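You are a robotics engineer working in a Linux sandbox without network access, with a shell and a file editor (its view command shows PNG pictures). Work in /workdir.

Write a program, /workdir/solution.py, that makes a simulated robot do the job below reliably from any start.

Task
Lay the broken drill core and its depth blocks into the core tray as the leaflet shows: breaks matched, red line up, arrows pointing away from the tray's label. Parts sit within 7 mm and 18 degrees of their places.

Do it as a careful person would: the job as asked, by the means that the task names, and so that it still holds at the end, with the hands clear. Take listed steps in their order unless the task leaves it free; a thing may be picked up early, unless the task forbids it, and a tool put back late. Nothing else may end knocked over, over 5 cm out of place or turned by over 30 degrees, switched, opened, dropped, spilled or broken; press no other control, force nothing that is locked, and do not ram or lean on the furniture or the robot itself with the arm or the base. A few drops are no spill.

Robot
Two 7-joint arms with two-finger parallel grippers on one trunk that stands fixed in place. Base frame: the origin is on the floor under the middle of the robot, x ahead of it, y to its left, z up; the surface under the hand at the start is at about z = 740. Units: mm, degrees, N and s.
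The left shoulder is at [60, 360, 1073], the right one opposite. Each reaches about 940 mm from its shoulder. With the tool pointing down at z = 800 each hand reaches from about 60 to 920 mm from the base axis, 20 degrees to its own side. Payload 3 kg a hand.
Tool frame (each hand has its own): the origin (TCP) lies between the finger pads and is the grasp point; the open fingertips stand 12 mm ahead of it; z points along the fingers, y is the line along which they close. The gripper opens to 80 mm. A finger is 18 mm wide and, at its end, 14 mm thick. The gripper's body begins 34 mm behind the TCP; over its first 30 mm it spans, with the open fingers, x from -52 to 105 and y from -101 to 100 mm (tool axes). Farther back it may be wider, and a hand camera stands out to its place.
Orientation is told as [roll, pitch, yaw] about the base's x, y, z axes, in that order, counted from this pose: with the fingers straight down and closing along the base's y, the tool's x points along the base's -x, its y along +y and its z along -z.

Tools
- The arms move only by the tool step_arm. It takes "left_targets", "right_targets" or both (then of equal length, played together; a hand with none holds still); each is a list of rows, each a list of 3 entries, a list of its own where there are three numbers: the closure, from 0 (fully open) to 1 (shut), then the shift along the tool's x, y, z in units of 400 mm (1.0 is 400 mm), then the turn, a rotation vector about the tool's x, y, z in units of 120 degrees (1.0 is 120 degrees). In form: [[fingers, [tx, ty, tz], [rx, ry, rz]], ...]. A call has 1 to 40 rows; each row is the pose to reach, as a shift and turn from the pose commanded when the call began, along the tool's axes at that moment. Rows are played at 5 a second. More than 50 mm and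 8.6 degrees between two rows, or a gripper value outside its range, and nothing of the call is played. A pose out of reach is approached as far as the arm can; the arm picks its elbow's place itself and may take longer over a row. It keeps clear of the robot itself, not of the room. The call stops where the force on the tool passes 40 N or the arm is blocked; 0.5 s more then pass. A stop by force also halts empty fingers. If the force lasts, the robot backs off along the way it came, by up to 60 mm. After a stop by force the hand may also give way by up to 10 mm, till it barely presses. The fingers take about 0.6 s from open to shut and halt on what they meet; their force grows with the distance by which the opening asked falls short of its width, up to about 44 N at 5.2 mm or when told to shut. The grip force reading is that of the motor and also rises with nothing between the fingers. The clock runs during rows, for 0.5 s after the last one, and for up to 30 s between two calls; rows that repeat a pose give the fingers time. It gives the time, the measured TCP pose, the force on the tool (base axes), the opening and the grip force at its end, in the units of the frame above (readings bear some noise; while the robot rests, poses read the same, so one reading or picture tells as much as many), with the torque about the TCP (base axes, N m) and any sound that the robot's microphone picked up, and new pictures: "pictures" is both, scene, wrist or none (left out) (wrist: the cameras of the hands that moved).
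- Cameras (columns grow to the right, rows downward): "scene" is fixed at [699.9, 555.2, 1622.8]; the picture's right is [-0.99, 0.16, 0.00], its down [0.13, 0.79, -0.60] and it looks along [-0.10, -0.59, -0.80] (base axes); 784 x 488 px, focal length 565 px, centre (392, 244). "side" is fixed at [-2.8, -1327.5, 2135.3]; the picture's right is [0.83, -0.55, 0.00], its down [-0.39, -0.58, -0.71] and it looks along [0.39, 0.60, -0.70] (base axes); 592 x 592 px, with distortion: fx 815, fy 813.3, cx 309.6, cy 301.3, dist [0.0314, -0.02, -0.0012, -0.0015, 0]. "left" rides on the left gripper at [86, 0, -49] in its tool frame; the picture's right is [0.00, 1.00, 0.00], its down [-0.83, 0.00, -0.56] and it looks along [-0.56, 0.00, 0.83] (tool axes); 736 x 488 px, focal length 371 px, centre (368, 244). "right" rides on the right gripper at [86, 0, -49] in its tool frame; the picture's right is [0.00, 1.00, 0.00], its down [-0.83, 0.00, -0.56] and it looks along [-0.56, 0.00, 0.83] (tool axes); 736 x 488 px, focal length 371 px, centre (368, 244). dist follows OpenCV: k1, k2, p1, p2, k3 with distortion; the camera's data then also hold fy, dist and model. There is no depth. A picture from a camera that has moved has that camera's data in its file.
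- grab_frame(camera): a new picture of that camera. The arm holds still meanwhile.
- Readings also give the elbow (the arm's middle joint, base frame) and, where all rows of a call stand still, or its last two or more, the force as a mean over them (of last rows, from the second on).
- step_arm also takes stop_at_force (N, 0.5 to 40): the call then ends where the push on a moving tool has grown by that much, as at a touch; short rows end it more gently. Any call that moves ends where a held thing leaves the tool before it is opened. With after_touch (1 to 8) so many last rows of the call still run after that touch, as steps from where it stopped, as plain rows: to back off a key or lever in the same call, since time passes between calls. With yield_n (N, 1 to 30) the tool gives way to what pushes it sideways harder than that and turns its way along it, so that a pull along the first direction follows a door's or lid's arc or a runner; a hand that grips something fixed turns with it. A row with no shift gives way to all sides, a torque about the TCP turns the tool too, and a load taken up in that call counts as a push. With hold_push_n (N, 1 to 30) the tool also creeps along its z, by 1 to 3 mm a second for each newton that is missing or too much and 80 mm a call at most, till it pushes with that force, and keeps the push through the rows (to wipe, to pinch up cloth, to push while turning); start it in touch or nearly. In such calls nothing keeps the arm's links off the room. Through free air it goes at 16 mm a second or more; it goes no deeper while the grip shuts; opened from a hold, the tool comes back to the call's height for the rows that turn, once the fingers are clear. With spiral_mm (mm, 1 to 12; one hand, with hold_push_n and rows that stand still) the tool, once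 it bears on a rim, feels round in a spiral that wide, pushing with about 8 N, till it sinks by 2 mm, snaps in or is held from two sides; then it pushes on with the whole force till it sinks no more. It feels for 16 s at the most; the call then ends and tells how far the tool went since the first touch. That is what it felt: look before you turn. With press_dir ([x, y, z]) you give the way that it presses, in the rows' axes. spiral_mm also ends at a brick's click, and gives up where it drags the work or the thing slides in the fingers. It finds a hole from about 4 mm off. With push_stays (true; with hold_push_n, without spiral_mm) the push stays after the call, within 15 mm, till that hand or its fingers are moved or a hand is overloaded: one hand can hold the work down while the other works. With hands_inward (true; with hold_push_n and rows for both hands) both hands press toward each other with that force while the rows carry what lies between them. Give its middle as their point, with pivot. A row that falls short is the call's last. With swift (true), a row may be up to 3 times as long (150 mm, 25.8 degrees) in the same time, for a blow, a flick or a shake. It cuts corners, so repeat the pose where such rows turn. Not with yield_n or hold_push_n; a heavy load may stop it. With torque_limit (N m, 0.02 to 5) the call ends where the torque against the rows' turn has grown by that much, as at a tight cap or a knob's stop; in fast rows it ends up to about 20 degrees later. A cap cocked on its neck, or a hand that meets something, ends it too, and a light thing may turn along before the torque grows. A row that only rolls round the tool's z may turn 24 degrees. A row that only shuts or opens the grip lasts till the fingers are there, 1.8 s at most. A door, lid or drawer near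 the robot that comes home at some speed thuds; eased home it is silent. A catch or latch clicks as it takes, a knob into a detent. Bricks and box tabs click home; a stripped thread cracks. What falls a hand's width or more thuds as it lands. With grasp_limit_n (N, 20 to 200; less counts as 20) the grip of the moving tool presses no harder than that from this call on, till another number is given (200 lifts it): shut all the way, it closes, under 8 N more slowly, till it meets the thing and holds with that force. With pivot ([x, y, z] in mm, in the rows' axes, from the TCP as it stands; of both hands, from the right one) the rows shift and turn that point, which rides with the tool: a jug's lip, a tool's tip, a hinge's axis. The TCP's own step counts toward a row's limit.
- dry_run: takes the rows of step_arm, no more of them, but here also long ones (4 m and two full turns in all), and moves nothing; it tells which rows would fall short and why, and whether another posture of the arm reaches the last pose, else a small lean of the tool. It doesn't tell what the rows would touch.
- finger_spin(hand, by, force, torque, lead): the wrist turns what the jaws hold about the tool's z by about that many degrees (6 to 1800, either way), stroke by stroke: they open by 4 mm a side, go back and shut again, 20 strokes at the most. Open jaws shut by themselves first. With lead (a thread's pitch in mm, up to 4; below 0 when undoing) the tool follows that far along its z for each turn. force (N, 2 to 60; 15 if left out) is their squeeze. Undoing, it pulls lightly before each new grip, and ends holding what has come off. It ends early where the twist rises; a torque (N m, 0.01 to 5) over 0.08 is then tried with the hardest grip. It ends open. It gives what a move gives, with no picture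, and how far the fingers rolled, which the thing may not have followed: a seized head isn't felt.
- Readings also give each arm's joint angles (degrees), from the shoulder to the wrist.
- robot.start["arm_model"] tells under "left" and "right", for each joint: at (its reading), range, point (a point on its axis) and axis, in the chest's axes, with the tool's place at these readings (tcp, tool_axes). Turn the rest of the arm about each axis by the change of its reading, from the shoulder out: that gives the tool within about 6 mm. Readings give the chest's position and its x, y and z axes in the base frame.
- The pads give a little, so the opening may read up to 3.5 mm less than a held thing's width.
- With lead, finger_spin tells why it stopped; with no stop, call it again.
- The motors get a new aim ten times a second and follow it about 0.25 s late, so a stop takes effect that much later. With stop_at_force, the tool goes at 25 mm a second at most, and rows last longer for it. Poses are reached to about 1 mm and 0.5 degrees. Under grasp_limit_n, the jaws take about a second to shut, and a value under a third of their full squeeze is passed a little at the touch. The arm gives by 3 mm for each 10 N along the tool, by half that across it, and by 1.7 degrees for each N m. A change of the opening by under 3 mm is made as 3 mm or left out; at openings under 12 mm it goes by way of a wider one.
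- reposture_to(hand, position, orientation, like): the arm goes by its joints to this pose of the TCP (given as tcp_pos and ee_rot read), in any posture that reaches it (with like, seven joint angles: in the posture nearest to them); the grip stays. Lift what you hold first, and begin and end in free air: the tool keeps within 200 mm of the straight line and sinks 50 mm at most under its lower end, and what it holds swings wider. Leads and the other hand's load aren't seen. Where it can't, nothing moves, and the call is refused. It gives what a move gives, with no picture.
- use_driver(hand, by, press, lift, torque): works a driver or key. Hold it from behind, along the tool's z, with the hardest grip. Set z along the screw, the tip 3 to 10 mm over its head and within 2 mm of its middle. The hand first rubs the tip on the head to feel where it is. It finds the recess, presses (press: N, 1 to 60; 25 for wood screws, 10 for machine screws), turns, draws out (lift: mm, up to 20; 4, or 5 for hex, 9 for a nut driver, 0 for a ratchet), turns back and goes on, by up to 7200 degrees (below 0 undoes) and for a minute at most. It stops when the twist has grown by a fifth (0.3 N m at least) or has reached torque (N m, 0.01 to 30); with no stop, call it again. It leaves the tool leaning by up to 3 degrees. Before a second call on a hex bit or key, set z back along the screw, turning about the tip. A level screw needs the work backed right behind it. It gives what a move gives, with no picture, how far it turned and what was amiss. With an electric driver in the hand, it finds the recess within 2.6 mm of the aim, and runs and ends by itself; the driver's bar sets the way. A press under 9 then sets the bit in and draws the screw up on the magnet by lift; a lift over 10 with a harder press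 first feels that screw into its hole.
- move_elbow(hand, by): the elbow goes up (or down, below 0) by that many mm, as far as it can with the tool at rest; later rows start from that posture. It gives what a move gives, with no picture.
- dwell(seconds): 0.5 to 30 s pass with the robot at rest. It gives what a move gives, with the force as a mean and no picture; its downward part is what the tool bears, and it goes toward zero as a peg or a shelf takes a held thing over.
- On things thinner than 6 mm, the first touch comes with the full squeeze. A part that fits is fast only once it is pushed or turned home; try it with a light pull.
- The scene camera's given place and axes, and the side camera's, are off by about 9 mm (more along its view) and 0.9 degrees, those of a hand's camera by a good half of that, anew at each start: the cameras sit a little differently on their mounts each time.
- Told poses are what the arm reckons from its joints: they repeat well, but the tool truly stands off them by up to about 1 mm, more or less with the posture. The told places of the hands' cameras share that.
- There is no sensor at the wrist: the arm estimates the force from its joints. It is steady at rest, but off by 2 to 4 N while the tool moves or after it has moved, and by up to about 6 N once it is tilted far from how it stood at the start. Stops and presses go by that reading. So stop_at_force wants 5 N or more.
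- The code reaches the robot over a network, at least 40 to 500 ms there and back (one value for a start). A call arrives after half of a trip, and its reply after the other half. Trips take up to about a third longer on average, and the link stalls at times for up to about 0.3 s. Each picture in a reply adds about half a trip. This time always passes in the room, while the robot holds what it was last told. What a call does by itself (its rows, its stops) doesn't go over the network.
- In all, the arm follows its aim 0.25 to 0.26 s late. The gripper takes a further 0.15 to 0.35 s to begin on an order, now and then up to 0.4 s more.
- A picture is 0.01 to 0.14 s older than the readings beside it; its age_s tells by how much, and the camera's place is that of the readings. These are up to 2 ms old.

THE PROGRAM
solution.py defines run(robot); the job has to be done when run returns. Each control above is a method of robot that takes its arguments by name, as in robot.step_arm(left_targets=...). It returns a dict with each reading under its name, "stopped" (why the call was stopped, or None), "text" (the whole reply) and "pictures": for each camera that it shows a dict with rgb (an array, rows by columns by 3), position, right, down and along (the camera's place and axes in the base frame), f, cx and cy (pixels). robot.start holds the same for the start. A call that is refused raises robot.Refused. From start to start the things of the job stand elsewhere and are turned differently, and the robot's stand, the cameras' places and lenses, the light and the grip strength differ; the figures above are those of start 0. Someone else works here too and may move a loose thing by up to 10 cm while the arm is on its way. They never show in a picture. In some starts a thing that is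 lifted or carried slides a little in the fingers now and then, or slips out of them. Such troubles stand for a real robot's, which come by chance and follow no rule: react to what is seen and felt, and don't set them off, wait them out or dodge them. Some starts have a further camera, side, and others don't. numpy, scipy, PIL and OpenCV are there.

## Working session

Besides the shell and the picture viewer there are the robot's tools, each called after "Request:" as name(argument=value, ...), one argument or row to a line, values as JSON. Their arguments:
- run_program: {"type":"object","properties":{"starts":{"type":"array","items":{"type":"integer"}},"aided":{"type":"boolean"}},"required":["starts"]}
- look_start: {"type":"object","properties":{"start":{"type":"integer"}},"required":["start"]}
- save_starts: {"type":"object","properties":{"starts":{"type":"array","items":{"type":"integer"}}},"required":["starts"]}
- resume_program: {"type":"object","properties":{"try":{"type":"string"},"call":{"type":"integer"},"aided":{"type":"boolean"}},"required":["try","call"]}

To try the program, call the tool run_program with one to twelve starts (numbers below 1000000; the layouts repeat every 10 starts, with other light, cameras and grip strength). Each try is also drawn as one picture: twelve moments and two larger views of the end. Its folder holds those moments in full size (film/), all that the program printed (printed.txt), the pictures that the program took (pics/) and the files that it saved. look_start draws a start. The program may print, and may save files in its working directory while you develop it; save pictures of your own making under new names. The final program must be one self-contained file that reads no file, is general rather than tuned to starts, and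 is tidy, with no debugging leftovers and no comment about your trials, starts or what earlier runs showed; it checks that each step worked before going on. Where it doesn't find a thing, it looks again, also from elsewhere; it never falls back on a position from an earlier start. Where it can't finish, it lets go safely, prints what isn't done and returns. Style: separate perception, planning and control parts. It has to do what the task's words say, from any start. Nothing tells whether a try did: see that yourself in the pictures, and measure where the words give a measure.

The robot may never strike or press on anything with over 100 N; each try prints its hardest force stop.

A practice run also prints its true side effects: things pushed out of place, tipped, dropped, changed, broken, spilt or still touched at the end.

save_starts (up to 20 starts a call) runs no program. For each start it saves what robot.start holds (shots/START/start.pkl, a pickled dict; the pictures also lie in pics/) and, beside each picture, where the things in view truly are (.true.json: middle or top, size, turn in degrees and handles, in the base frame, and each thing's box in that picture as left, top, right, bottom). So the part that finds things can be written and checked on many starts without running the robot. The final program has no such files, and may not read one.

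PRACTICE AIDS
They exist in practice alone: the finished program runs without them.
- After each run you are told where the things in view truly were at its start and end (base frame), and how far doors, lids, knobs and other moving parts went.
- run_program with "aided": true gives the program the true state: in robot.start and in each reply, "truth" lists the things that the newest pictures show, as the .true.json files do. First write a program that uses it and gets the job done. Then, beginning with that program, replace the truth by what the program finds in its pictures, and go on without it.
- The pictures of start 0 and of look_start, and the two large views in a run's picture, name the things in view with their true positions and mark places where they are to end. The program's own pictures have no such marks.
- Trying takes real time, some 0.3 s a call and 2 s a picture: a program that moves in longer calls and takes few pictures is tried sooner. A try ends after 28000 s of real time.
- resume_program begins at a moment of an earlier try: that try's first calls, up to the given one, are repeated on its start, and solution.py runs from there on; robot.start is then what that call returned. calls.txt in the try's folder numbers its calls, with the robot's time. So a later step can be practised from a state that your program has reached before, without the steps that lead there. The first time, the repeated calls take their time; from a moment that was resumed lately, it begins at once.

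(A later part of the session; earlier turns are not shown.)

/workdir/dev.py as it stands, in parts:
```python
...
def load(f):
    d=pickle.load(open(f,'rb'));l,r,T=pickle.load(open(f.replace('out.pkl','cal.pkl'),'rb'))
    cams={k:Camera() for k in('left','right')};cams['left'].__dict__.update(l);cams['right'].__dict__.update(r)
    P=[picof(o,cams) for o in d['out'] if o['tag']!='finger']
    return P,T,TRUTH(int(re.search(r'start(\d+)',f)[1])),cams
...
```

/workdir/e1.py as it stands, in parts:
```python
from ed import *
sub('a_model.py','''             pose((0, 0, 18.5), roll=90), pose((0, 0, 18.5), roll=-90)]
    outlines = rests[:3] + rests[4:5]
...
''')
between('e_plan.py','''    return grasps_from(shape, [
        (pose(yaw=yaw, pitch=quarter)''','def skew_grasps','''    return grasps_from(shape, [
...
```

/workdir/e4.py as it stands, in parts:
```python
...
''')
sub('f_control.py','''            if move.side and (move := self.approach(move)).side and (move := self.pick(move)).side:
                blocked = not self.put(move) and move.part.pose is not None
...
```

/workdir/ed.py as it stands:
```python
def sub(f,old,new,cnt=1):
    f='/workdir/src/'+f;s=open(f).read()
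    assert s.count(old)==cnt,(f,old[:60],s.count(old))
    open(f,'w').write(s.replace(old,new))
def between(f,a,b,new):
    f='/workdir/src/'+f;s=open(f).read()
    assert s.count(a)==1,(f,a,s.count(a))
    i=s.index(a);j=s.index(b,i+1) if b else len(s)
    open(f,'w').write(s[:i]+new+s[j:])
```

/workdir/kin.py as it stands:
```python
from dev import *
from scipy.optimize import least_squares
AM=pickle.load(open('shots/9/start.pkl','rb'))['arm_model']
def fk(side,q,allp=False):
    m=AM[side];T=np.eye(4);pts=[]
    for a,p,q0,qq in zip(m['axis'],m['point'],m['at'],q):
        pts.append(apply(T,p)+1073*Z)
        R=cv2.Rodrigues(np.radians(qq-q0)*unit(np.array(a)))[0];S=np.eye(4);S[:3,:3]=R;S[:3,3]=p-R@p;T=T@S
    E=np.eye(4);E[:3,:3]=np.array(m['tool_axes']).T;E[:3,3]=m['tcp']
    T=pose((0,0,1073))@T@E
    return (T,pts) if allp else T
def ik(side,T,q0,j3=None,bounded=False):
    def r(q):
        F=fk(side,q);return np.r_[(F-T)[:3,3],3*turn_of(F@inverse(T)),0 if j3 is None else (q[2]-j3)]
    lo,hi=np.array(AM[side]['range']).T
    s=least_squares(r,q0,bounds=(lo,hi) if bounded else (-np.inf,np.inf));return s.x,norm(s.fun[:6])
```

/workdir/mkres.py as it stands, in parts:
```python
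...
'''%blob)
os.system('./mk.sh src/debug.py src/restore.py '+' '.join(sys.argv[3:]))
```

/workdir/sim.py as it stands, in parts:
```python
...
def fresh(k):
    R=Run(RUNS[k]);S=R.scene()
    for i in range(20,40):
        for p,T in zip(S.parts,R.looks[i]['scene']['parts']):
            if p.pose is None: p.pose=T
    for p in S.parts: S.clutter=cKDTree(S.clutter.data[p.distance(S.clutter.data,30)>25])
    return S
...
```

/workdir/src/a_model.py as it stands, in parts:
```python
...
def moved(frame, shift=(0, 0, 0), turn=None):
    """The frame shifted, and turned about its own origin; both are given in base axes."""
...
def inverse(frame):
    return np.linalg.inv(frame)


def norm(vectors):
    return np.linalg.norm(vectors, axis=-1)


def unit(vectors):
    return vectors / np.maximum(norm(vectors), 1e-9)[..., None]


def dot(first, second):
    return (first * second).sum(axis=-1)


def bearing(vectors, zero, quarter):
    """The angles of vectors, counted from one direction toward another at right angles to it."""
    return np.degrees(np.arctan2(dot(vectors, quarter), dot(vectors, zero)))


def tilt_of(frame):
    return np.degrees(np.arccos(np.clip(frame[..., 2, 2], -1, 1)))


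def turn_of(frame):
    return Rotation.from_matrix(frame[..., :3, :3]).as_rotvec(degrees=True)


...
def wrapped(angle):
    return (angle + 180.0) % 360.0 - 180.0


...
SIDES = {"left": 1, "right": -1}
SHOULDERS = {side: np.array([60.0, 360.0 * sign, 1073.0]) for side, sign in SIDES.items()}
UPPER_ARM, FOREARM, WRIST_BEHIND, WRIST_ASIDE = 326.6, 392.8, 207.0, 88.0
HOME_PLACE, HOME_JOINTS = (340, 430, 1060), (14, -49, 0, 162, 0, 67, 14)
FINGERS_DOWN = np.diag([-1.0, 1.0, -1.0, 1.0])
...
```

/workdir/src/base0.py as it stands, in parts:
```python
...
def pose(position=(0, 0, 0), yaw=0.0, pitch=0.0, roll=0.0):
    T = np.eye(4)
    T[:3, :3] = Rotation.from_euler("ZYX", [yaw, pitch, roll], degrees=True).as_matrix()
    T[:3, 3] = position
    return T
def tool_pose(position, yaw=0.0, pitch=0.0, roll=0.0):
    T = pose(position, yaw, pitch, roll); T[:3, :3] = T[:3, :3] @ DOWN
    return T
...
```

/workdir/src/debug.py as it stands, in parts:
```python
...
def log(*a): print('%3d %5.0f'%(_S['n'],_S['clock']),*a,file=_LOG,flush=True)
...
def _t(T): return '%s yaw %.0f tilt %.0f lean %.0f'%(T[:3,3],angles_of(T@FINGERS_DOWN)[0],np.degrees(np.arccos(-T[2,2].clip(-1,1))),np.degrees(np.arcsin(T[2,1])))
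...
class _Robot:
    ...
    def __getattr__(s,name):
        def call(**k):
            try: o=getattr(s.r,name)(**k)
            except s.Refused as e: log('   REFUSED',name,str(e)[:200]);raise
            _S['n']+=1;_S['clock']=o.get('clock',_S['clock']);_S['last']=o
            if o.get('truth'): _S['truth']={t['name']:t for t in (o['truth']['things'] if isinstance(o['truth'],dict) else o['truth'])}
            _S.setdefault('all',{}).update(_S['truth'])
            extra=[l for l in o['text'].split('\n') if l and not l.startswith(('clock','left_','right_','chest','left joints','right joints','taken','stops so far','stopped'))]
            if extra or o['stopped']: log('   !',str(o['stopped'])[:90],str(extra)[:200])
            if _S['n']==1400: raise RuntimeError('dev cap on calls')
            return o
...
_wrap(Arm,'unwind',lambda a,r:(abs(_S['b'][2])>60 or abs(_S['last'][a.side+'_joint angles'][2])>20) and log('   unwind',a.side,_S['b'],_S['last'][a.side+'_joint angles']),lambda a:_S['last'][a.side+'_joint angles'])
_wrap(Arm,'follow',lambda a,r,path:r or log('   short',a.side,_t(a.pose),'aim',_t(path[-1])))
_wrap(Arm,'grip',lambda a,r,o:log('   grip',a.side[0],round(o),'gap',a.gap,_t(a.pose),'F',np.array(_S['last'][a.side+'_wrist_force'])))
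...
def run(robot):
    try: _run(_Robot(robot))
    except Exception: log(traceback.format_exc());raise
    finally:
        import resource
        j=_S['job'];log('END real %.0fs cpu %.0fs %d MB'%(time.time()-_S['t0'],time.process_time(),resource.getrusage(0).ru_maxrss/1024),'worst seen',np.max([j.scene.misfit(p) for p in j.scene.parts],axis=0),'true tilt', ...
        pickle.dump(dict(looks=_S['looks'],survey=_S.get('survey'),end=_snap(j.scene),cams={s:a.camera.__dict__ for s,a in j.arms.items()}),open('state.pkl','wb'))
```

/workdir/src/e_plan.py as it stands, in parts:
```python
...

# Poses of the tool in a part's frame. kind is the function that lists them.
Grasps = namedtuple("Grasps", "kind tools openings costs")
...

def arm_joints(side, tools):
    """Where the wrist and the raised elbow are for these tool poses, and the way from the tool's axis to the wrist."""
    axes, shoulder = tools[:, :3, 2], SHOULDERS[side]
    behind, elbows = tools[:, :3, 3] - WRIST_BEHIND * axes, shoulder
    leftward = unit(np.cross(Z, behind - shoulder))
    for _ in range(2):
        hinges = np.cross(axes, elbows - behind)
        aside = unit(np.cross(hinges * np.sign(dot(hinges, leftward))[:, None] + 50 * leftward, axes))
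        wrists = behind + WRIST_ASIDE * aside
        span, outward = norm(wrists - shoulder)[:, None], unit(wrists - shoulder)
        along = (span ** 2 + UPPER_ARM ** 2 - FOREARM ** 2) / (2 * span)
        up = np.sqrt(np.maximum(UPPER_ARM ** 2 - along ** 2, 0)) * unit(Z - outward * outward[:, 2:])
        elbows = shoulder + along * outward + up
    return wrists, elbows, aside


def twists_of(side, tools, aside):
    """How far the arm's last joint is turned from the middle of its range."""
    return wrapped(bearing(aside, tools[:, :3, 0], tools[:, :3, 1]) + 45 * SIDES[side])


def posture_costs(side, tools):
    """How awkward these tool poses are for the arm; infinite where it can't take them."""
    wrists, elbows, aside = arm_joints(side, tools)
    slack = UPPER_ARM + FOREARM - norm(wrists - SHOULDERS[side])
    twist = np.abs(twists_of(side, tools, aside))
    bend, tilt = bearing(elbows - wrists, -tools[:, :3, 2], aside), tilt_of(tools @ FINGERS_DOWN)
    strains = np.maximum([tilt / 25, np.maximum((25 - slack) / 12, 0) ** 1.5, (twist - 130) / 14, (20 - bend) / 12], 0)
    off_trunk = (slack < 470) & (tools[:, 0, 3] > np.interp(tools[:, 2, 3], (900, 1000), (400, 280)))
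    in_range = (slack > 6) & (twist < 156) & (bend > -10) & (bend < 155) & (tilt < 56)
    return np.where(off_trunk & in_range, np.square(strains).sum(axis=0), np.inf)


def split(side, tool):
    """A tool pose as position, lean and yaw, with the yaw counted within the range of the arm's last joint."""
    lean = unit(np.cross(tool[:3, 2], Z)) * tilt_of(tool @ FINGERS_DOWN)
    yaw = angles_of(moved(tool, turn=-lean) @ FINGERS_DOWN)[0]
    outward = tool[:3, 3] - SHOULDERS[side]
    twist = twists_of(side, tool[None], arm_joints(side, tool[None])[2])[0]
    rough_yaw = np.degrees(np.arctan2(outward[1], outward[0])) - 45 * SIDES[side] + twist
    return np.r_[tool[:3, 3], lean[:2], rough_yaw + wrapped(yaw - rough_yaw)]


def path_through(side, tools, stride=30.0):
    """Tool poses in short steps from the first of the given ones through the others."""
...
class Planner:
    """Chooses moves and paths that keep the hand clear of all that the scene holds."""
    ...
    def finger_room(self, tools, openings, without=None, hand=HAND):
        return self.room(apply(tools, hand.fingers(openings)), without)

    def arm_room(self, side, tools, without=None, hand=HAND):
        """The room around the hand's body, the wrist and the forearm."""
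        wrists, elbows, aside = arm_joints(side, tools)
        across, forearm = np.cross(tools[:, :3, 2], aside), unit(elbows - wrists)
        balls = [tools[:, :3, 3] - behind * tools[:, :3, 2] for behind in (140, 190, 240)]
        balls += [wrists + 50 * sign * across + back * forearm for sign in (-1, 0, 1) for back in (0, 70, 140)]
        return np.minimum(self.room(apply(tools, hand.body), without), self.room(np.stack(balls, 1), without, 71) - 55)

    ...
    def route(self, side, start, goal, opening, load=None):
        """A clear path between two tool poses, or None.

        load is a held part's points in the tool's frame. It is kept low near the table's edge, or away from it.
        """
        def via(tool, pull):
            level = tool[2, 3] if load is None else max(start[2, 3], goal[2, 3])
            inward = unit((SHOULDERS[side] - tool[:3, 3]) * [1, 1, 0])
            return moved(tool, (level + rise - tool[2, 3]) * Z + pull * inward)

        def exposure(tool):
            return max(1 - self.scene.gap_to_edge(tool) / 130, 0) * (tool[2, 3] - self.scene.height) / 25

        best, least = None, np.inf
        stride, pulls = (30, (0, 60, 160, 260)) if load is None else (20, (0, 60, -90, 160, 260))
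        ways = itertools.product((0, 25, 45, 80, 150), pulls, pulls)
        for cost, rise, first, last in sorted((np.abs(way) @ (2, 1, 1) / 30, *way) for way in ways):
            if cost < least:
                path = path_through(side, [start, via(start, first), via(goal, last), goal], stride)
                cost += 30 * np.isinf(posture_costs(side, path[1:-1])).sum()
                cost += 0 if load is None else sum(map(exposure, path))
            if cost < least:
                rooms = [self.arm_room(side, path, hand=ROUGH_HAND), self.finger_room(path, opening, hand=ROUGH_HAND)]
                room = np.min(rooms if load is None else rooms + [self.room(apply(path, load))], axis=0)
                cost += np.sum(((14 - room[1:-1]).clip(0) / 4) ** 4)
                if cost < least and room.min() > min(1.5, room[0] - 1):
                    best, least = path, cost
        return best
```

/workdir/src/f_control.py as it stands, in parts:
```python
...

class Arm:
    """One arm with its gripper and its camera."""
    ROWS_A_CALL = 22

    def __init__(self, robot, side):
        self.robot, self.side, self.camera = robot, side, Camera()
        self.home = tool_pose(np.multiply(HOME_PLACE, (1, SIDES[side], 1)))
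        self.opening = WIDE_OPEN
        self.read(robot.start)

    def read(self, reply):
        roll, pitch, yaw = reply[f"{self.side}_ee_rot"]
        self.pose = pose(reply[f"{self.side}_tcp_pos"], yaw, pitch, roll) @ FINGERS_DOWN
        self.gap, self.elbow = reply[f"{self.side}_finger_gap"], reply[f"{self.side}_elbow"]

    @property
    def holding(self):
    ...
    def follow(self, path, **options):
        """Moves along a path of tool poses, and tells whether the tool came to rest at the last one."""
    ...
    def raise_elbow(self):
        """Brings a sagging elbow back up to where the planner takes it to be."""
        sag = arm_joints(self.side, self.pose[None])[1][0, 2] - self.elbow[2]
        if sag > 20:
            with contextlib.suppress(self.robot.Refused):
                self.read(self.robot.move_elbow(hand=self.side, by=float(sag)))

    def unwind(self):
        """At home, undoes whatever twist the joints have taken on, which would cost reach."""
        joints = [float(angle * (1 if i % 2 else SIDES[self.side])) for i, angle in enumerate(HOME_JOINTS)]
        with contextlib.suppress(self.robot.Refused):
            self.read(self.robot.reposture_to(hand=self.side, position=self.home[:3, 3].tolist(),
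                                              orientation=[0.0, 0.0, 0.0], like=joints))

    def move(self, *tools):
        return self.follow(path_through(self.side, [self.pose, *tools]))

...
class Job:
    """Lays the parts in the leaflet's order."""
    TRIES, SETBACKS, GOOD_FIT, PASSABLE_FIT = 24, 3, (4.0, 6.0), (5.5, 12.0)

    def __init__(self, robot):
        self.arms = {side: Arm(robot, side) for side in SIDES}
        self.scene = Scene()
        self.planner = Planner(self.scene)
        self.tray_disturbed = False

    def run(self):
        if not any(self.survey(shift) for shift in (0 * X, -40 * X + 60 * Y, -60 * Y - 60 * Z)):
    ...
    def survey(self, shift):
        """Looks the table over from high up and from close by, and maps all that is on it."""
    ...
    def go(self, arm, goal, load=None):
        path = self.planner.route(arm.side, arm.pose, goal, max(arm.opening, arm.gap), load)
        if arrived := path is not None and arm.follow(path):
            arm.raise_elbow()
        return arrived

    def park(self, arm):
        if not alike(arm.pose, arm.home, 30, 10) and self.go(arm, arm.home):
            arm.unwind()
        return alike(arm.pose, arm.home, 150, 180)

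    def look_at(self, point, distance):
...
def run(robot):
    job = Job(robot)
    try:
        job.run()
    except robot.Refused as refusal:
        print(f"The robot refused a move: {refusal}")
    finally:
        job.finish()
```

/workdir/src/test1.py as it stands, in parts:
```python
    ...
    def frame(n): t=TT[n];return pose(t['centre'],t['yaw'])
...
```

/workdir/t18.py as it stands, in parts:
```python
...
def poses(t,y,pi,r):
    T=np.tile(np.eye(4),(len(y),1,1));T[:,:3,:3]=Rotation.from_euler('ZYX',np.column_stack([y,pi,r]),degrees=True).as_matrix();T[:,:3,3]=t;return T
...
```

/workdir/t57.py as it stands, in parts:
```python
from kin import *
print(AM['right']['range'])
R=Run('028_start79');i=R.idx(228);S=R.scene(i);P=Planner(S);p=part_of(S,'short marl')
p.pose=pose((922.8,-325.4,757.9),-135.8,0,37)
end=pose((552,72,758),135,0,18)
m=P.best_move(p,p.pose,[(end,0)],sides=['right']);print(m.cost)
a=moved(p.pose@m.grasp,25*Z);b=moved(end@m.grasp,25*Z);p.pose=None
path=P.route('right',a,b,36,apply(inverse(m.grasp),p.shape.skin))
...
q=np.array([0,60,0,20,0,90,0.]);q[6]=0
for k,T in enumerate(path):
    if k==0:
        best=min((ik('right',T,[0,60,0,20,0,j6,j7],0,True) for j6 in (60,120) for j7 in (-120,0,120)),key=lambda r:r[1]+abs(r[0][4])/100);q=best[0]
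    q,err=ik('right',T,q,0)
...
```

```bash
cd /workdir && sed -i 's/(-120,0,120)/(-150,-45,60)/' t57.py && python t57.py; python - <<'E'
import pickle,numpy as np
np.set_printoptions(precision=2,suppress=True,linewidth=170)
d=pickle.load(open('/workdir/shots/9/start.pkl','rb'))
for k,v in d['arm_model'].items():
    print(k, v if not isinstance(v,dict) else {a:(b if a in('at','range') else '') for a,b in v.items()})
E
```

```text
[[-164.0, 164.0], [-99.0, 99.0], [-164.0, 164.0], [6.0, 174.0], [-164.0, 164.0], [-33.0, 179.0], [-209.0, 119.0]]
12.569237275355283
0 [ 914. -334.  793.   34.  -36. -135.] bend 39 twist -145 cost 5 [-1. 72.  0. 54. 70. 35. 81.] 0
2 [ 879. -335.  803.   34.  -36. -135.] bend 36 twist -138 cost 4 [-1. 62.  0. 70. 78. 33. 71.] 0
4 [ 843. -336.  813.   34.  -36. -135.] bend 34 twist -132 cost 4 [-1. 54.  0. 82. 84. 33. 63.] 0
6 [ 807. -337.  823.   34.  -36. -135.] bend 33 twist -126 cost 4 [-1. 47. -0. 92. 89. 32. 57.] 0
8 [ 772. -338.  833.   34.  -36. -135.] bend 33 twist -122 cost 4 [ -1.  41.  -0. 101.  93.  33.  52.] 0
10 [ 750. -326.  838.   33.  -37. -129.] bend 30 twist -113 cost 4 [  0.  38.   0. 106.  97.  30.  42.] 0
12 [ 743. -302.  838.   30.  -37. -115.] bend 24 twist -101 cost 4 [  4.  37.   0. 107. 102.  25.  26.] 0
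14 [ 735. -277.  838.   27.  -37. -102.] bend 18 twist -90 cost 3 [  8.  36.  -0. 107. 106.  20.  10.] 0
16 [ 728. -253.  838.   23.  -38.  -88.] bend 12 twist -81 cost 4 [ 12.  36.  -0. 107. 112.  15.  -7.] 0
18 [ 720. -228.  838.   20.  -38.  -75.] bend 6 twist -75 cost 4 [ 15.  37.   0. 105. 118.  10. -25.] 0
20 [ 713. -204.  838.   17.  -39.  -61.] bend -1 twist -76 cost 6 [ 18.  38.  -0. 103. 127.   5. -46.] 0
22 [ 705. -179.  838.   14.  -39.  -48.] bend -8 twist -88 cost 8 [ 20.  39.  -0.  99. 142.  -1. -74.] 0
24 [ 698. -155.  838.   11.  -40.  -35.] bend -9 twist -109 cost 8 [  13.   40.   -0.   97.  213.   -3. -164.] 0
26 [ 690. -130.  838.    8.  -40.  -21.] bend -3 twist -120 cost 6 [  14.   38.   -0.  103.  237.    3. -202.] 0
28 [ 683. -106.  838.    5.  -41.   -8.] bend 4 twist -120 cost 4 [  17.   37.    0.  106.  249.    8. -226.] 0
30 [675. -81. 838.   2. -41.   6.] bend 11 twist -113 cost 3 [  21.   36.   -0.  107.  257.   13. -246.] 0
32 [668. -57. 838.  -2. -42.  19.] bend 17 twist -104 cost 3 [  25.   36.   -0.  107.  264.   18. -264.] 0
34 [660. -32. 838.  -5. -42.  33.] bend 23 twist -93 cost 3 [  28.   37.    0.  107.  270.   23. -281.] 0
36 [653.  -8. 838.  -8. -42.  46.] bend 29 twist -81 cost 3 [  32.   37.    0.  105.  275.   28. -298.] 0
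38 [645.  16. 838. -11. -43.  59.] bend 35 twist -68 cost 3 [  36.   39.   -0.  103.  279.   33. -314.] 0
40 [638.  41. 838. -14. -43.  73.] bend 41 twist -55 cost 3 [  39.   40.   -0.  100.  284.   38. -330.] 0
42 [630.  65. 838. -17. -44.  86.] bend 47 twist -41 cost 4 [  43.   43.    0.   97.  287.   44. -346.] 0
44 [623.  90. 838. -20. -44. 100.] bend 53 twist -28 cost 4 [  46.   45.    0.   92.  290.   49. -362.] 0
46 [615. 114. 838. -23. -45. 113.] bend 59 twist -13 cost 4 [  49.   49.   -0.   87.  293.   55. -378.] 0
48 [608. 139. 838. -27. -45. 127.] bend 66 twist 2 cost 4 [  52.   52.    0.   80.  296.   61. -394.] 0
50 [586. 119. 823. -27. -45. 127.] bend 63 twist -3 cost 4 [  52.   49.   -0.   88.  293.   59. -389.] 0
52 [564.  99. 807. -27. -45. 127.] bend 62 twist -7 cost 4 [  52.   47.   -0.   95.  291.   57. -384.] 0
54 [541.  78. 792. -27. -45. 127.] bend 60 twist -11 cost 4 [  53.   45.    0.  101.  289.   56. -380.] 0
left {'at': [1.23, -5.77, 0.22, 131.94, 0.04, 53.86, 1.47], 'range': [[-164.0, 164.0], [-99.0, 99.0], [-164.0, 164.0], [6.0, 174.0], [-164.0, 164.0], [-33.0, 179.0], [-209.0, 119.0]], 'point': '', 'axis': '', 'slides': '', 'tcp': '', 'tool_axes': ''}
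right {'at': [23.09, 10.28, 3.02, 115.12, -0.71, 54.62, 26.46], 'range': [[-164.0, 164.0], [-99.0, 99.0], [-164.0, 164.0], [6.0, 174.0], [-164.0, 164.0], [-33.0, 179.0], [-209.0, 119.0]], 'point': '', 'axis': '', 'slides': '', 'tcp': '', 'tool_axes': ''}
```

```bash
cd /workdir && (python t31.py 0 1 2 3 4 > o1.txt 2>&1 & python t31.py 5 6 7 8 9 > o2.txt 2>&1 & wait); cat o1.txt o2.txt > base31.txt; python - <<'E'
from ed import *
sub('e_plan.py','''    """How awkward these tool poses are for the arm; infinite where it can't take them."""''',
'''    """How awkward these tool poses are for the arm; infinite where it can't take them, or its wrist might flip over."""''')
sub('e_plan.py','(bend > -10)','(bend > 10)')
between('e_plan.py','        best, least = None, np.inf\n        stride, pulls','                cost += 30 * np.isinf','''        best, least = None, np.inf
        stride, pulls = (30, (0, 60, 160, 260)) if load is None else (20, (0, 60, -90, 160, 260))
        ways = itertools.product((0, 25, 45, 80, 150), pulls, pulls, (0, 1))
        for cost, rise, first, last, upright in sorted((np.abs(way) @ (2, 1, 1, 90) / 30, *way) for way in ways):
            if cost < least:
                vias = [via(start, first), via(goal, last)]
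                if upright:
                    midway = (split(side, vias[0]) + split(side, vias[1])) / 2
                    vias.insert(1, tool_pose(midway[:3], midway[5]))
                path = path_through(side, [start, *vias, goal], stride)
''')
E
(python t31.py 0 1 2 3 4 > o1.txt 2>&1 & python t31.py 5 6 7 8 9 > o2.txt 2>&1 & wait); cat o1.txt o2.txt > new31.txt; diff base31.txt new31.txt | cut -c1-170
```

```text
6c6
<    16s route max 0.2s; steps 478 strip 66; min room [[11.0, 12.0, 14.0], [14.0, 16.0, 16.0]]; unreachable []
---
>    16s route max 0.4s; steps 478 strip 66; min room [[11.0, 12.0, 14.0], [14.0, 16.0, 16.0]]; unreachable []
13c13
<    14s route max 0.2s; steps 475 strip 88; min room [[5.0, 12.0, 14.0], [10.0, 16.0, 16.0]]; unreachable []
---
>    15s route max 0.3s; steps 475 strip 88; min room [[5.0, 12.0, 14.0], [10.0, 16.0, 16.0]]; unreachable []
17c17
<    11s route max 0.2s; steps 392 strip 75; min room [[8.0, 10.0, 12.0], [6.0, 16.0, 16.0]]; unreachable []
---
>    12s route max 0.5s; steps 392 strip 75; min room [[8.0, 10.0, 12.0], [6.0, 16.0, 16.0]]; unreachable []
22c22
<    10s route max 0.5s; steps 457 strip 75; min room [[12.0, 13.0, 13.0], [7.0, 16.0, 16.0]]; unreachable []
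---
>    11s route max 0.8s; steps 465 strip 71; min room [[10.0, 12.0, 13.0], [7.0, 16.0, 16.0]]; unreachable []
26c26
<    7s route max 0.2s; steps 383 strip 38; min room [[9.0, 10.0, 15.0], [10.0, 14.0, 16.0]]; unreachable []
---
>    8s route max 0.3s; steps 383 strip 38; min room [[9.0, 10.0, 15.0], [10.0, 14.0, 16.0]]; unreachable []
33c33
<    12s route max 0.2s; steps 507 strip 79; min room [[11.0, 14.0, 15.0], [10.0, 16.0, 16.0]]; unreachable []
---
>    13s route max 0.4s; steps 507 strip 79; min room [[11.0, 14.0, 15.0], [10.0, 16.0, 16.0]]; unreachable []
38c38
<    16s route max 0.2s; steps 412 strip 83; min room [[9.0, 11.0, 12.0], [16.0, 16.0, 16.0]]; unreachable []
---
>    16s route max 0.5s; steps 412 strip 83; min room [[9.0, 11.0, 12.0], [16.0, 16.0, 16.0]]; unreachable []
41c41
<    8s route max 0.2s; steps 361 strip 54; min room [[14.0, 15.0, 15.0], [14.0, 16.0, 16.0]]; unreachable []
---
>    9s route max 0.5s; steps 361 strip 54; min room [[14.0, 15.0, 15.0], [14.0, 16.0, 16.0]]; unreachable []
45c45
<    16s route max 0.2s; steps 442 strip 60; min room [[12.0, 13.0, 15.0], [11.0, 15.0, 16.0]]; unreachable []
---
>    17s route max 0.4s; steps 442 strip 60; min room [[12.0, 13.0, 15.0], [11.0, 15.0, 16.0]]; unreachable []
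53c53
<    13s route max 0.3s; steps 446 strip 96; min room [[10.0, 10.0, 12.0], [15.0, 15.0, 16.0]]; unreachable []
---
>    15s route max 0.7s; steps 446 strip 96; min room [[10.0, 10.0, 12.0], [15.0, 15.0, 16.0]]; unreachable []
```

```bash
cd /workdir && python t57.py | awk 'NR%3==0'; cat > t58.py <<'E'
# random routes tracked by true kinematics
from kin import *
from sim import fresh
rng=np.random.default_rng(int(sys.argv[1]));side=sys.argv[2];S=fresh(9);P=Planner(S)
def rnd():
    while True:
        T=pose((rng.uniform(530,920),rng.uniform(-650,400),795),rng.uniform(0,360),0,rng.uniform(-22,22))@tool_pose((0,0,0),0,rng.choice([-50,-40,-30,-10,0,10,30,40,50]))
        if posture_costs(side,T[None])[0]<15 and P.arm_room(side,T[None])[0]>3 and P.finger_room(T[None],44)[0]>3: return T
def dls(q,T,j3):
    for _ in range(4):
        F,pts=fk(side,q,True);e=np.r_[(T-F)[:3,3],3*turn_of(T@inverse(F)),(j3-q[2])*.3]
        J=np.array([np.r_[((G:=fk(side,q+d*.1))-F)[:3,3],3*turn_of(G@inverse(F)),d[2]*.03]/.1 for d in np.eye(7)]).T
        q=q+np.clip(np.linalg.solve(J.T@J+.01*np.eye(7),J.T@e),-25,25)
    return q
home=tool_pose(np.multiply(HOME_PLACE,(1,SIDES[side],1)));res=[];t0=time.time()
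while time.time()-t0<400:
    q=np.array([a*(1 if i%2 else SIDES[side]) for i,a in enumerate(HOME_JOINTS)],float);a=home;j3=rng.uniform(-15,15)
    for n in range(4):
        b=rnd();path=P.route(side,a,b,44)
        if path is None: print('none');break
        Q=[]
        for T in path: q=dls(q,T,j3);Q.append(q)
        Q=np.array(Q);inf=np.isinf(posture_costs(side,path[1:-1])).sum();res.append((inf,np.abs(Q[:,4]).max(),Q[:,5].min()))
        lo,hi=np.array(AM[side]['range']).T
        if inf or res[-1][1]>135 or ((Q<lo)|(Q>hi))[:,4:].any(): print(split(side,a).round(),split(side,b).round(),inf,Q.min(0)[4:].round(),Q.max(0)[4:].round(),round(j3),flush=True)
        a=b
        if res[-1][1]>164: break
res=np.array(res);print(len(res),(res[:,0]>0).sum(),np.percentile(res[:,1],[50,90,99,100]),res[:,2].min())
E
(python t58.py 1 left > o1.txt 2>&1 & python t58.py 2 right > o2.txt 2>&1 & wait); tail -n 25 o1.txt; tail -n 25 o2.txt
```

```text
0 [ 914. -334.  793.   34.  -36. -135.] bend 39 twist -145 cost 5 [-1. 72.  0. 54. 70. 35. 81.] 0
6 [ 807. -337.  823.   34.  -36. -135.] bend 33 twist -126 cost 4 [-1. 47. -0. 92. 89. 32. 57.] 0
12 [ 744. -304.  838.   29.  -31. -117.] bend 27 twist -114 cost 3 [  4.  37.  -0. 106.  87.  26.  42.] 0
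18 [ 723. -236.  838.   20.  -21.  -79.] bend 24 twist -109 cost 1 [ 12.  35.  -0. 110.  57.  17.  39.] 0
24 [ 702. -168.  838.   10.  -10.  -42.] bend 36 twist -96 cost 0 [ 17.  35.  -0. 109.  16.  24.  44.] 0
30 [ 681. -100.  838.    0.   -0.   -4.] bend 55 twist -72 cost 0 [23. 39. -0. 98. -0. 43. 27.] 0
36 [660. -32. 838.  -8. -13.  33.] bend 47 twist -53 cost 0 [ 30.  38.   0. 101. -23.  36.  15.] 0
42 [639.  37. 838. -15. -26.  70.] bend 49 twist -35 cost 1 [ 38.  41.  -0.  96. -46.  40.   3.] 0
48 [618. 105. 838. -23. -39. 108.] bend 59 twist -13 cost 3 [ 47.  48.  -0.  87. -60.  53. -19.] 0
54 [575. 109. 815. -27. -45. 127.] bend 63 twist -5 cost 4 [ 52.  48.   0.  91. -68.  58. -27.] 0
[675. 177. 795.   7. -32.  36.] [630. 166. 795.  14.   4.  56.] 0 [-91.  18.  94.] [-24.  50. 132.] 11
[ 340.  430. 1060.    0.   -0.   -0.] [598. -99. 795. -12. -40.   1.] 0 [-103.    9.  -19.] [  5.  67. 134.] 6
[598. -99. 795. -12. -40.   1.] [619. 150. 795.  39.   7. -82.] 0 [-103.   17.  -33.] [-34.  76. 134.] 6
[619. 150. 795.  39.   7. -82.] [ 870.  316.  795.  -19.  -30. -176.] 0 [ -35.   16. -214.] [ 43.  76. -32.] 6
[ 870.  316.  795.  -19.  -30. -176.] [803. -32. 795.   7. -34. -21.] 0 [ -51.    9. -214.] [43. 37. 43.] 6
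[783. 332. 795.  30.   7.  91.] [837. 343. 795. -36. -35. 134.] 4 [-19.  37.  62.] [ 92.  79. 110.] -13
[709.   9. 795. -11. -11.  84.] [574. 314. 795.  10.  -5.  91.] 0 [-28.  20. 101.] [ 15.  27. 122.] -3
[574. 314. 795.  10.  -5.  91.] [ 660.  -70.  795.  -16.  -26. -204.] 0 [ -28.    0. -161.] [ -5.  23. 122.] -3
[ 340.  430. 1060.    0.   -0.   -0.] [598. 320. 795.  29. -10.  55.] 0 [-65.  30. -22.] [  9.  68. 120.] 11
[598. 320. 795.  29. -10.  55.] [ 709.  143.  795.    7.   -9. -118.] 0 [-65.  35. -78.] [-28.  40. 120.] 11
[ 663.  220.  795.  -21.    2. -186.] [647.  47. 795.  -2. -11.  78.] 0 [ -28.   24. -197.] [ 23.  36. 127.] 13
[647.  47. 795.  -2. -11.  78.] [ 532.  -99.  795.   16.  -37. -144.] 0 [-74.  24. -40.] [-25.  50. 127.] 13
[649. 394. 795.  18.  38. -46.] [ 801.  352.  795.  -10.  -29. -182.] 0 [ -12.   12. -232.] [ 60.  90. -40.] -5
[ 801.  352.  795.  -10.  -29. -182.] [757. 215. 795.  10. -22. -42.] 0 [ -34.    7. -232.] [60. 21.  1.] -5
[607. 247. 795.  -5. -12.  68.] [ 699.  203.  795.  -10.   -7. -202.] 0 [  30.   10. -214.] [38. 30. 56.] -11
[ 699.  203.  795.  -10.   -7. -202.] [594. -52. 795. -12.  33.  54.] 0 [  27.   28. -214.] [36. 82. 69.] -11
[601.  86. 795.   3.  42.  19.] [634. -39. 795.   5. -12.  65.] 0 [-34.  37.  43.] [  3.  93. 125.] 13
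[634. -39. 795.   5. -12.  65.] [767. 122. 795. -32.  -0. -68.] 0 [-34.  29. -80.] [ 31.  44. 125.] 13
[ 569.  -35.  795.    2.    2. -128.] [551. 288. 795.  14. -27.  16.] 0 [-104.   15.  -93.] [  5.  42. 124.] -5
[551. 288. 795.  14. -27.  16.] [ 571. -146.  795.    5.  -19.  -46.] 0 [-104.   15.   22.] [-25.  36. 124.] -5
[ 692.  337.  795.   -4.   -1. -165.] [712. -99. 795.  -3. -43.  22.] 0 [ -77.   10. -169.] [  6.  35. 124.] 2
[712. -99. 795.  -3. -43.  22.] [ 662.   17.  795.   14.  -38. -176.] 0 [-78.  21. -80.] [-73.  34. 124.] 2
[ 756.  132.  795.  -18.  -15. -117.] [670. 234. 795.  28. -11.  68.] 0 [ -43.   20. -135.] [ 45.  40. 120.] -7
[ 589. -167.  795.  -15.    1.   37.] [ 668.  210.  795.   -8.   -7. -206.] 0 [  23.   22. -213.] [27. 40. 63.] -6
2633 5 [ 41.54  85.97 111.71 121.34] -5.188917964264286
[ 595. -613.  795.  -29.  -10.  -82.] [ 532. -484.  795.   34.  -21.   59.] 0 [ -79.    1. -149.] [ 77.  45. 133.] -10
[ 340. -430. 1060.    0.   -0.    0.] [ 758. -207.  795.   -7.  -40.  -19.] 0 [-97.   8. -15.] [  1.  71. 120.] 1
[ 758. -207.  795.   -7.  -40.  -19.] [ 747. -279.  795.  -31.  -16.   84.] 0 [-97.  13. -32.] [-53.  44. 120.] 1
[668.  88. 795.   4. -19. 130.] [ 660. -240.  795.  -31.    3.  -76.] 0 [-39.  26. -72.] [-28.  60. 121.] 6
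[ 660. -240.  795.  -31.    3.  -76.] [ 547. -606.  795.   11.    3. -107.] 0 [-39.  31.  71.] [  9.  60. 121.] 6
[690. 169. 795.  22. -28.  75.] [586. 170. 795. -25. -17. -52.] 0 [-45.  10.  -6.] [-42.  76. 121.] 14
[586. 170. 795. -25. -17. -52.] [ 645. -345.  795.   32.   25.  -57.] 0 [-43.  39.  40.] [ 19.  76. 121.] 14
[565.  82. 795. -35.  -5. -46.] [ 543. -321.  795.   49.   -8. -102.] 0 [-35.  12.  31.] [ 72.  81. 119.] 10
[ 551. -276.  795.  -16.   28.  184.] [656.  38. 795. -25. -31. -41.] 0 [ -52.   47. -167.] [ -7.  70. 120.] -4
[656.  38. 795. -25. -31. -41.] [800. -16. 795.  -9. -17.  94.] 0 [-52.  45. -56.] [-16.  51. 120.] -4
[ 340. -430. 1060.    0.   -0.    0.] [ 555. -549.  795.  -12.  -10. -102.] 0 [-62.  12. -22.] [  9.  68. 134.] 11
[ 555. -549.  795.  -12.  -10. -102.] [740.  -9. 795. -38. -19. 141.] 0 [-62.  12. -85.] [-47.  79. 134.] 11
[ 605. -308.  795.   -7.  -16.  211.] [ 707. -247.  795.   16.    3.  192.] 0 [ -31.    4. -212.] [  36.   48. -175.] -13
[ 707. -247.  795.   16.    3.  192.] [ 660. -185.  795.    2.  -14.  -83.] 0 [  16.   12. -210.] [36. 48. 89.] -13
[ 590. -346.  795.    8.    7.  -62.] [ 677. -176.  795.    2.  -13.  -83.] 0 [-29.  18.  58.] [  4.  37. 121.] 12
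[ 677. -176.  795.    2.  -13.  -83.] [535. 260. 795.  25. -17.  57.] 0 [-29.   9.  12.] [-20.  20. 121.] 12
[ 340. -430. 1060.    0.   -0.    0.] [535.  88. 795.  -3. -31. -21.] 0 [-66.  19. -14.] [ -0.  71. 124.] 0
[535.  88. 795.  -3. -31. -21.] [ 585. -113.  795.   40.   19.  -95.] 0 [-66.   7.  54.] [ 55.  59. 124.] 0
[ 739. -131.  795.  -10.  -11.   47.] [ 592. -365.  795.  -30.   -5.  -70.] 0 [-61.  39.  -7.] [-30.  41. 126.] 9
[ 592. -365.  795.  -30.   -5.  -70.] [ 794. -453.  795.  -30.    5.   75.] 0 [-61.  40. -53.] [-43.  64. 126.] 9
[720. 157. 795.  20.  -7. 160.] [ 541. -381.  795.  -30.   -8.  -61.] 0 [ -70.   29. -133.] [ 14.  41. 126.] 3
[ 541. -381.  795.  -30.   -8.  -61.] [756. -91. 795.  36.  17. -57.] 0 [-70.  31.  51.] [ 39.  72. 126.] 3
[ 340. -430. 1060.    0.   -0.    0.] [ 613. -286.  795.    1.  -17.  -88.] 0 [-57.   7. -25.] [ 12.  68. 141.] 14
[ 613. -286.  795.    1.  -17.  -88.] [ 645. -168.  795.   41.    7.  -98.] 0 [-57.   7.  68.] [ 48.  48. 141.] 14
2508 1 [ 43.41  87.57 111.5  116.48] -21.606790766768793
```

```bash
cd /workdir && cat > t59.py <<'E'
from kin import *
rng=np.random.default_rng(0);side='right'
def aj2(side,tools,n=3,bias=0):
    axes, shoulder = tools[:, :3, 2], SHOULDERS[side]
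    behind, heels = tools[:, :3, 3] - WRIST_BEHIND * axes, shoulder
    for _ in range(n):
        aside = unit(np.cross(np.cross(axes, heels - behind), axes))
        wrists = behind + WRIST_ASIDE * aside
        span, outward = norm(wrists - shoulder)[:, None], unit(wrists - shoulder)
        along = (span ** 2 + UPPER_ARM ** 2 - FOREARM ** 2) / (2 * span)
        up=unit(Z - outward * outward[:, 2:])
        elbows = shoulder + along * outward + np.sqrt(np.maximum(UPPER_ARM ** 2 - along ** 2, 0)) * up
        heels=elbows+82.5*unit(np.cross(np.cross(outward,up),wrists-elbows))
    return wrists, elbows, aside
rows=[]
while len(rows)<400:
    T=pose((rng.uniform(530,920),rng.uniform(-650,400),795),rng.uniform(0,360),0,rng.uniform(-22,22))@tool_pose((0,0,0),0,rng.choice([-50,-40,-30,-10,0,10,30,40,50]))
    if posture_costs(side,T[None])[0]>15: continue
    w,e,a=arm_joints(side,T[None]);tw=twists_of(side,T[None],a)[0];b=bearing(e-w,-T[None,:3,2],a)[0]
    o=T[:3,3]-SHOULDERS[side]
    q,err=ik(side,T,[np.degrees(np.arctan2(o[1],o[0])),30,0,100,0,b,-45-tw],0)
    out=[]
    for n in (2,3):
        w2,e2,a2=aj2(side,T[None],n);out+=[wrapped(twists_of(side,T[None],a2)[0]+45+q[6]),norm(w2[0]-fk(side,q,True)[1][5])]
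    rows.append((b,wrapped(tw+45+q[6]),norm(w[0]-fk(side,q,True)[1][5]),*out,q[4]))
r=np.array(rows)
for lo,hi in((10,15),(15,25),(25,40),(40,200)):
    k=(r[:,0]>lo)&(r[:,0]<hi);print(lo,k.sum(),np.abs(r[k,1:]).mean(0),np.abs(r[k,1:]).max(0))
E
python t59.py
```

```text
10 20 [51.19 71.91 38.93 43.85 34.23 37.81 67.07] [124.93 156.12 169.92 175.36 166.64 174.85 103.03]
15 34 [24.   36.45  3.49  5.35  0.97  1.48 60.72] [ 38.36  57.8   10.74  16.45   3.23   4.98 115.86]
25 64 [15.21 23.22  1.94  2.96  0.43  0.65 49.58] [ 28.15  42.89   5.84   9.05   1.31   1.96 110.48]
40 282 [ 6.87 10.54  1.15  1.78  0.2   0.32 29.6 ] [ 19.62  30.06   3.08   4.74   0.57   0.9  102.91]
```

```bash
cd /workdir && grep -n "arm_joints\|twists_of" src/[a-z]_*.py && python - <<'E'
from ed import *
between('e_plan.py','def arm_joints(side, tools):','def split(side, tool):','''def postures_of(side, tools):
    """How the arm stands, with its elbow raised, at these tool poses."""
    axes, shoulder = tools[:, :3, 2], SHOULDERS[side]
    behind, heels = tools[:, :3, 3] - WRIST_BEHIND * axes, shoulder
    for _ in range(3):
        aside = unit(heels - behind - axes * dot(heels - behind, axes)[:, None])
        wrists = behind + WRIST_ASIDE * aside
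        span, outward = norm(wrists - shoulder)[:, None], unit(wrists - shoulder)
        along = (span ** 2 + UPPER_ARM ** 2 - FOREARM ** 2) / (2 * span)
        rise, up = np.sqrt(np.maximum(UPPER_ARM ** 2 - along ** 2, 0)), unit(Z - outward * outward[:, 2:])
        elbows = shoulder + along * outward + rise * up
        heels = elbows + FOREARM_ASIDE * unit(rise * outward + (span - along) * up)
    twists = wrapped(bearing(aside, tools[:, :3, 0], tools[:, :3, 1]) + 45 * SIDES[side])
    return Postures(wrists, elbows, unit(heels - wrists), aside, twists)


def posture_costs(side, tools):
    """How awkward these tool poses are for the arm; infinite where it can't take them or its wrist might flip."""
    wrists, _, forearms, aside, twists = postures_of(side, tools)
    axes, outward = tools[:, :3, 2], wrists - SHOULDERS[side]
    slack, twist = UPPER_ARM + FOREARM - norm(outward), np.abs(twists)
    bend, tilt = bearing(forearms, -axes, aside), tilt_of(tools @ FINGERS_DOWN)
    unflipped = dot(np.cross(axes, aside), unit(np.cross(Z, outward))) > -0.3
    strains = np.maximum([tilt / 25, np.maximum((25 - slack) / 12, 0) ** 1.5, (twist - 130) / 14, (18 - bend) / 12], 0)
    off_trunk = (slack < 470) & (tools[:, 0, 3] > np.interp(tools[:, 2, 3], (900, 1000), (400, 280)))
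    in_range = (slack > 6) & (twist < 156) & (bend > 3) & (bend < 145) & (tilt < 56)
    return np.where(unflipped & off_trunk & in_range, np.square(strains).sum(axis=0), np.inf)


''')
sub('e_plan.py','twist = twists_of(side, tool[None], arm_joints(side, tool[None])[2])[0]','twist = postures_of(side, tool[None]).twists[0]')
sub('e_plan.py','''        wrists, elbows, aside = arm_joints(side, tools)
        across, forearm = np.cross(tools[:, :3, 2], aside), unit(elbows - wrists)
''','''        wrists, _, forearms, aside, _ = postures_of(side, tools)
        across = np.cross(tools[:, :3, 2], aside)
''')
sub('e_plan.py','back * forearm for','back * forearms for')
sub('e_plan.py','''# Poses of the tool in a part's frame.''','''# forearms point from the wrist up the forearm's axis, whose heel lies beside the elbow; aside points from the tool's
# axis to the wrist; twists tell how far the last joint is turned from the middle of its range.
Postures = namedtuple("Postures", "wrists elbows forearms aside twists")

# Poses of the tool in a part's frame.''')
sub('a_model.py','UPPER_ARM, FOREARM, WRIST_BEHIND, WRIST_ASIDE = 326.6, 392.8, 207.0, 88.0','UPPER_ARM, FOREARM, FOREARM_ASIDE, WRIST_BEHIND, WRIST_ASIDE = 326.6, 392.8, 84.4, 207.0, 88.0')
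sub('f_control.py','arm_joints(self.side, self.pose[None])[1][0, 2]','postures_of(self.side, self.pose[None]).elbows[0, 2]')
s=open('t31.py').read().replace("arm_joints(","postures_of(");open('t31.py','w').write(s)
s=open('t58.py').read().replace("<400","<200");open('t58.py','w').write(s)
E
(python t31.py 0 1 2 3 4 > o1.txt 2>&1 & python t31.py 5 6 7 8 9 > o2.txt 2>&1 & wait); cat o1.txt o2.txt > new31.txt; diff <(sed 's/^ *[0-9]*s route max [0-9.]*s;//' base31.txt) <(sed 's/^ *[0-9]*s route max [0-9.]*s;//' new31.txt) | cut -c1-170 | grep '^[<>]'; grep -o "^ *[0-9]*s route max [0-9.]*s" new31.txt | tr '\n' ' '
(python t58.py 1 left > o1.txt 2>&1 & python t58.py 2 right > o2.txt 2>&1 & wait); wc -l o1.txt o2.txt; tail -n 8 o1.txt; tail -n 8 o2.txt
```

```text
src/e_plan.py:17:def arm_joints(side, tools):
src/e_plan.py:33:def twists_of(side, tools, aside):
src/e_plan.py:40:    wrists, elbows, aside = arm_joints(side, tools)
src/e_plan.py:42:    twist = np.abs(twists_of(side, tools, aside))
src/e_plan.py:55:    twist = twists_of(side, tool[None], arm_joints(side, tool[None])[2])[0]
src/e_plan.py:206:        wrists, elbows, aside = arm_joints(side, tools)
src/f_control.py:46:        sag = arm_joints(self.side, self.pose[None])[1][0, 2] - self.elbow[2]
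<    short sandstone piece l20(540,-12 y0 t0) r4
>    short sandstone piece l20(540,-220 y0 t0) r4
<  steps 478 strip 66; min room [[11.0, 12.0, 14.0], [14.0, 16.0, 16.0]]; unreachable []
>  steps 483 strip 64; min room [[11.0, 12.0, 14.0], [14.0, 16.0, 16.0]]; unreachable []
<    short sandstone piece l27(604,-168 y0 t0) r4
<    short marl piece r15(604,-168 y0 t0) r0
>    short sandstone piece l28(604,-168 y0 t0) r5
<  steps 475 strip 88; min room [[5.0, 12.0, 14.0], [10.0, 16.0, 16.0]]; unreachable []
>  steps 456 strip 82; min room [[5.0, 12.0, 14.0], [9.0, 10.0, 16.0]]; unreachable []
<  steps 392 strip 75; min room [[8.0, 10.0, 12.0], [6.0, 16.0, 16.0]]; unreachable []
>  steps 392 strip 78; min room [[8.0, 10.0, 12.0], [6.0, 16.0, 16.0]]; unreachable []
<    short laterite piece r37(592,48 y-135 t0) r5
<    long laterite piece l21(592,48 y0 t0) r4
>    short laterite piece r36(592,48 y-135 t0) r5
>    long laterite piece l21(592,48 y180 t0) r4
<  steps 457 strip 75; min room [[12.0, 13.0, 13.0], [7.0, 16.0, 16.0]]; unreachable []
>  steps 447 strip 77; min room [[13.0, 13.0, 13.0], [7.0, 7.0, 16.0]]; unreachable []
<    long laterite piece l19(552,60 y180 t0) r4
<    short sandstone piece r11
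>    long laterite piece l19(552,60 y0 t0) r4
>    short sandstone piece r12
<    long laterite piece l24(552,-272 y0 t0) r4
<    short marl piece R16(552,-272 y45 t0) r1
>    long laterite piece l25(552,-272 y0 t0) r4
>    short marl piece R17(552,-272 y45 t0) r1
<    long basalt piece r11
>    long basalt piece r10
<    short laterite piece r22(576,-224 y-45 t0) r4
>    short laterite piece r24(544,308 y45 t0) l6
<  steps 412 strip 83; min room [[9.0, 11.0, 12.0], [16.0, 16.0, 16.0]]; unreachable []
>  steps 452 strip 97; min room [[9.0, 11.0, 12.0], [16.0, 16.0, 16.0]]; unreachable []
<  steps 361 strip 54; min room [[14.0, 15.0, 15.0], [14.0, 16.0, 16.0]]; unreachable []
>  steps 361 strip 54; min room [[14.0, 15.0, 15.0], [16.0, 16.0, 16.0]]; unreachable []
< [ 919.07 -384.37  777.28   -3.86  -26.38  128.15] [14.85] [14.82]
< [ 899.75 -364.82  776.32   -1.2   -20.48  114.76] [21.59] [15.58]
> [ 919.07 -384.37  777.28   -3.86  -26.38  128.15] [14.77] [14.82]
> [ 899.75 -364.82  776.32   -1.2   -20.48  114.76] [21.58] [15.58]
< [ 540.    298.81  799.01   12.     -0.   -180.  ] [309.17] [16.]
<    long basalt piece l68(540,248 y180 t54) roll-l18(540,231 y180 t0) l1
<  steps 446 strip 96; min room [[10.0, 10.0, 12.0], [15.0, 15.0, 16.0]]; unreachable []
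> [ 540.    298.81  799.01   12.     -0.   -180.  ] [304.67] [16.]
>    long basalt piece l68(540,248 y180 t54) roll-l18(540,231 y180 t0) r1
>  steps 450 strip 99; min room [[10.0, 10.0, 14.0], [15.0, 15.0, 16.0]]; unreachable []
   15s route max 0.4s    13s route max 0.3s    14s route max 0.4s    12s route max 0.8s    8s route max 0.3s    13s route max 0.4s    17s route max 0.5s    10s route max 0.4s    17s route max 0.3s    16s route max 0.7s    7 o1.txt
   4 o2.txt
  11 total
[678. 106. 795.  19.   4.  13.] [ 699.  397.  795.    9.  -32. -191.] 1 [-104.    4. -107.] [-18.  61.  50.] 2
[543. 169. 795.   1.  10. -97.] [811.  83. 795. -24. -32. 142.] 0 [ -6.   2. -73.] [ 43.  40. 120.] 13
[ 635.  238.  795.  -11.  -11. -135.] [718. 283. 795.  -1. -19.  88.] 0 [ -37.   10. -140.] [ 15.  13. 123.] 13
none
[654. 355. 795. -43.   6. 110.] [ 549.  273.  795.    4.  -14. -253.] 0 [ -53.    3. -209.] [55. 67. 65.] -12
[ 549.  273.  795.    4.  -14. -253.] [ 545. -125.  795.   25.  -24. -279.] 0 [ -53.    3. -210.] [ -32.   54. -186.] -12
1295 1 [ 41.82  84.49 102.56 107.88] -14.560305962224561
[ 531. -122.  795.   40.    8.  -70.] [ 591. -176.  795.    8.  -10. -102.] 0 [-9.  8. 31.] [ 64.  39. 126.] 14
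[ 591. -176.  795.    8.  -10. -102.] [552.   3. 795. -13.   1. -54.] 0 [-25.   8. 108.] [ -5.  52. 126.] 14
[ 634. -163.  795.    3.  -10.  212.] [609.  24. 795.   4. -21. 254.] 0 [  -9.    9. -210.] [  21.   19. -205.] -13
1212 0 [ 43.18  87.23 104.33 106.68] -15.47082661842427
```

```bash
cd /workdir && python - <<'E'
from ed import *
sub('f_control.py','''        self.gap, self.elbow = reply[f"{self.side}_finger_gap"], reply[f"{self.side}_elbow"]
''','''        self.gap, self.elbow = reply[f"{self.side}_finger_gap"], reply[f"{self.side}_elbow"]
        self.flipped = abs(reply[f"{self.side}_joint angles"][4]) > 130
''')
sub('f_control.py','''        """At home, undoes whatever twist the joints have taken on, which would cost reach."""''',
'''        """Goes home by the joints, from high up, which undoes whatever twist they have taken on."""''')
sub('f_control.py','''    def move(self, *tools):
''','''    def swing_up(self):
        """Raises the arm about its shoulder alone, as it can even with the wrist's joints at their ends."""
        shoulder = pose(SHOULDERS[self.side])
        tool = inverse(shoulder) @ self.pose
        turn = unit(np.cross(tool[:3, 3], Z)) * np.degrees((30 - tool[2, 3]) / norm(tool[:3, 3]))
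        return self.follow(np.array([moved(shoulder, turn=share * turn) @ tool for share in np.linspace(0, 1, 13)]))

    def move(self, *tools):
''')
sub('f_control.py','''            arm.raise_elbow()
        return arrived
''','''            arm.raise_elbow()
        elif arm.flipped and arm.swing_up():
            arm.unwind()
        self.failed_ways = 0 if arrived else self.failed_ways + 1
        if self.failed_ways == self.FAILED_WAYS:
            raise Stuck(f"the {arm.side} arm doesn't get where it is sent")
        return arrived
''')
sub('f_control.py','''    TRIES, SETBACKS, GOOD_FIT, PASSABLE_FIT = 24, 3, (4.0, 6.0), (5.5, 12.0)
''','''    TRIES, SETBACKS, FAILED_WAYS = 24, 3, 16
    GOOD_FIT, PASSABLE_FIT = (4.0, 6.0), (5.5, 12.0)
''')
sub('f_control.py','''        self.tray_disturbed = False

    def run(self):''','''        self.tray_disturbed, self.failed_ways = False, 0

    def run(self):''')
sub('f_control.py','''class Arm:
''','''class Stuck(Exception):
    """The job can't go on."""


class Arm:
''')
sub('f_control.py','''    except robot.Refused as refusal:
        print(f"The robot refused a move: {refusal}")
''','''    except (Stuck, robot.Refused) as reason:
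        print(f"The job was broken off: {reason}")
''')
sub('debug.py',"log('   short',a.side,_t(a.pose),'aim',_t(path[-1])))","log('   short',a.side,_t(a.pose),'aim',_t(path[-1]),'q',np.round(_S['last'][a.side+'_joint angles'])))")
sub('debug.py',"            if _S['n']==1400:","            for k in SIDES: _S['q5']=max(_S.get('q5',0),abs(o.get(k+'_joint angles',[0]*7)[4]))\n            if _S['n']==900:")
sub('debug.py',"'true tilt',max([t.get('tilt',0) for t in _S['all'].values()]+[-1]))","'max q5',_S.get('q5'))")
E
cat > src/wtest.py <<'E'

def _test(j):
    j.survey(0);a=j.arms['right'];a.opening=0
    Q=lambda t:log(t,_t(a.pose),a.gap,a.flipped,_S['last']['right_joint angles'])
    log(a.swing_up());Q('up');a.unwind();Q('home')
    log(j.go(a,tool_pose((560,-300,830))));Q('went')
Job.run=_test
Job.undone=lambda j:[]
E
python mkres.py 028_start79 238 src/wtest.py
```

```text
2025 solution.py
```

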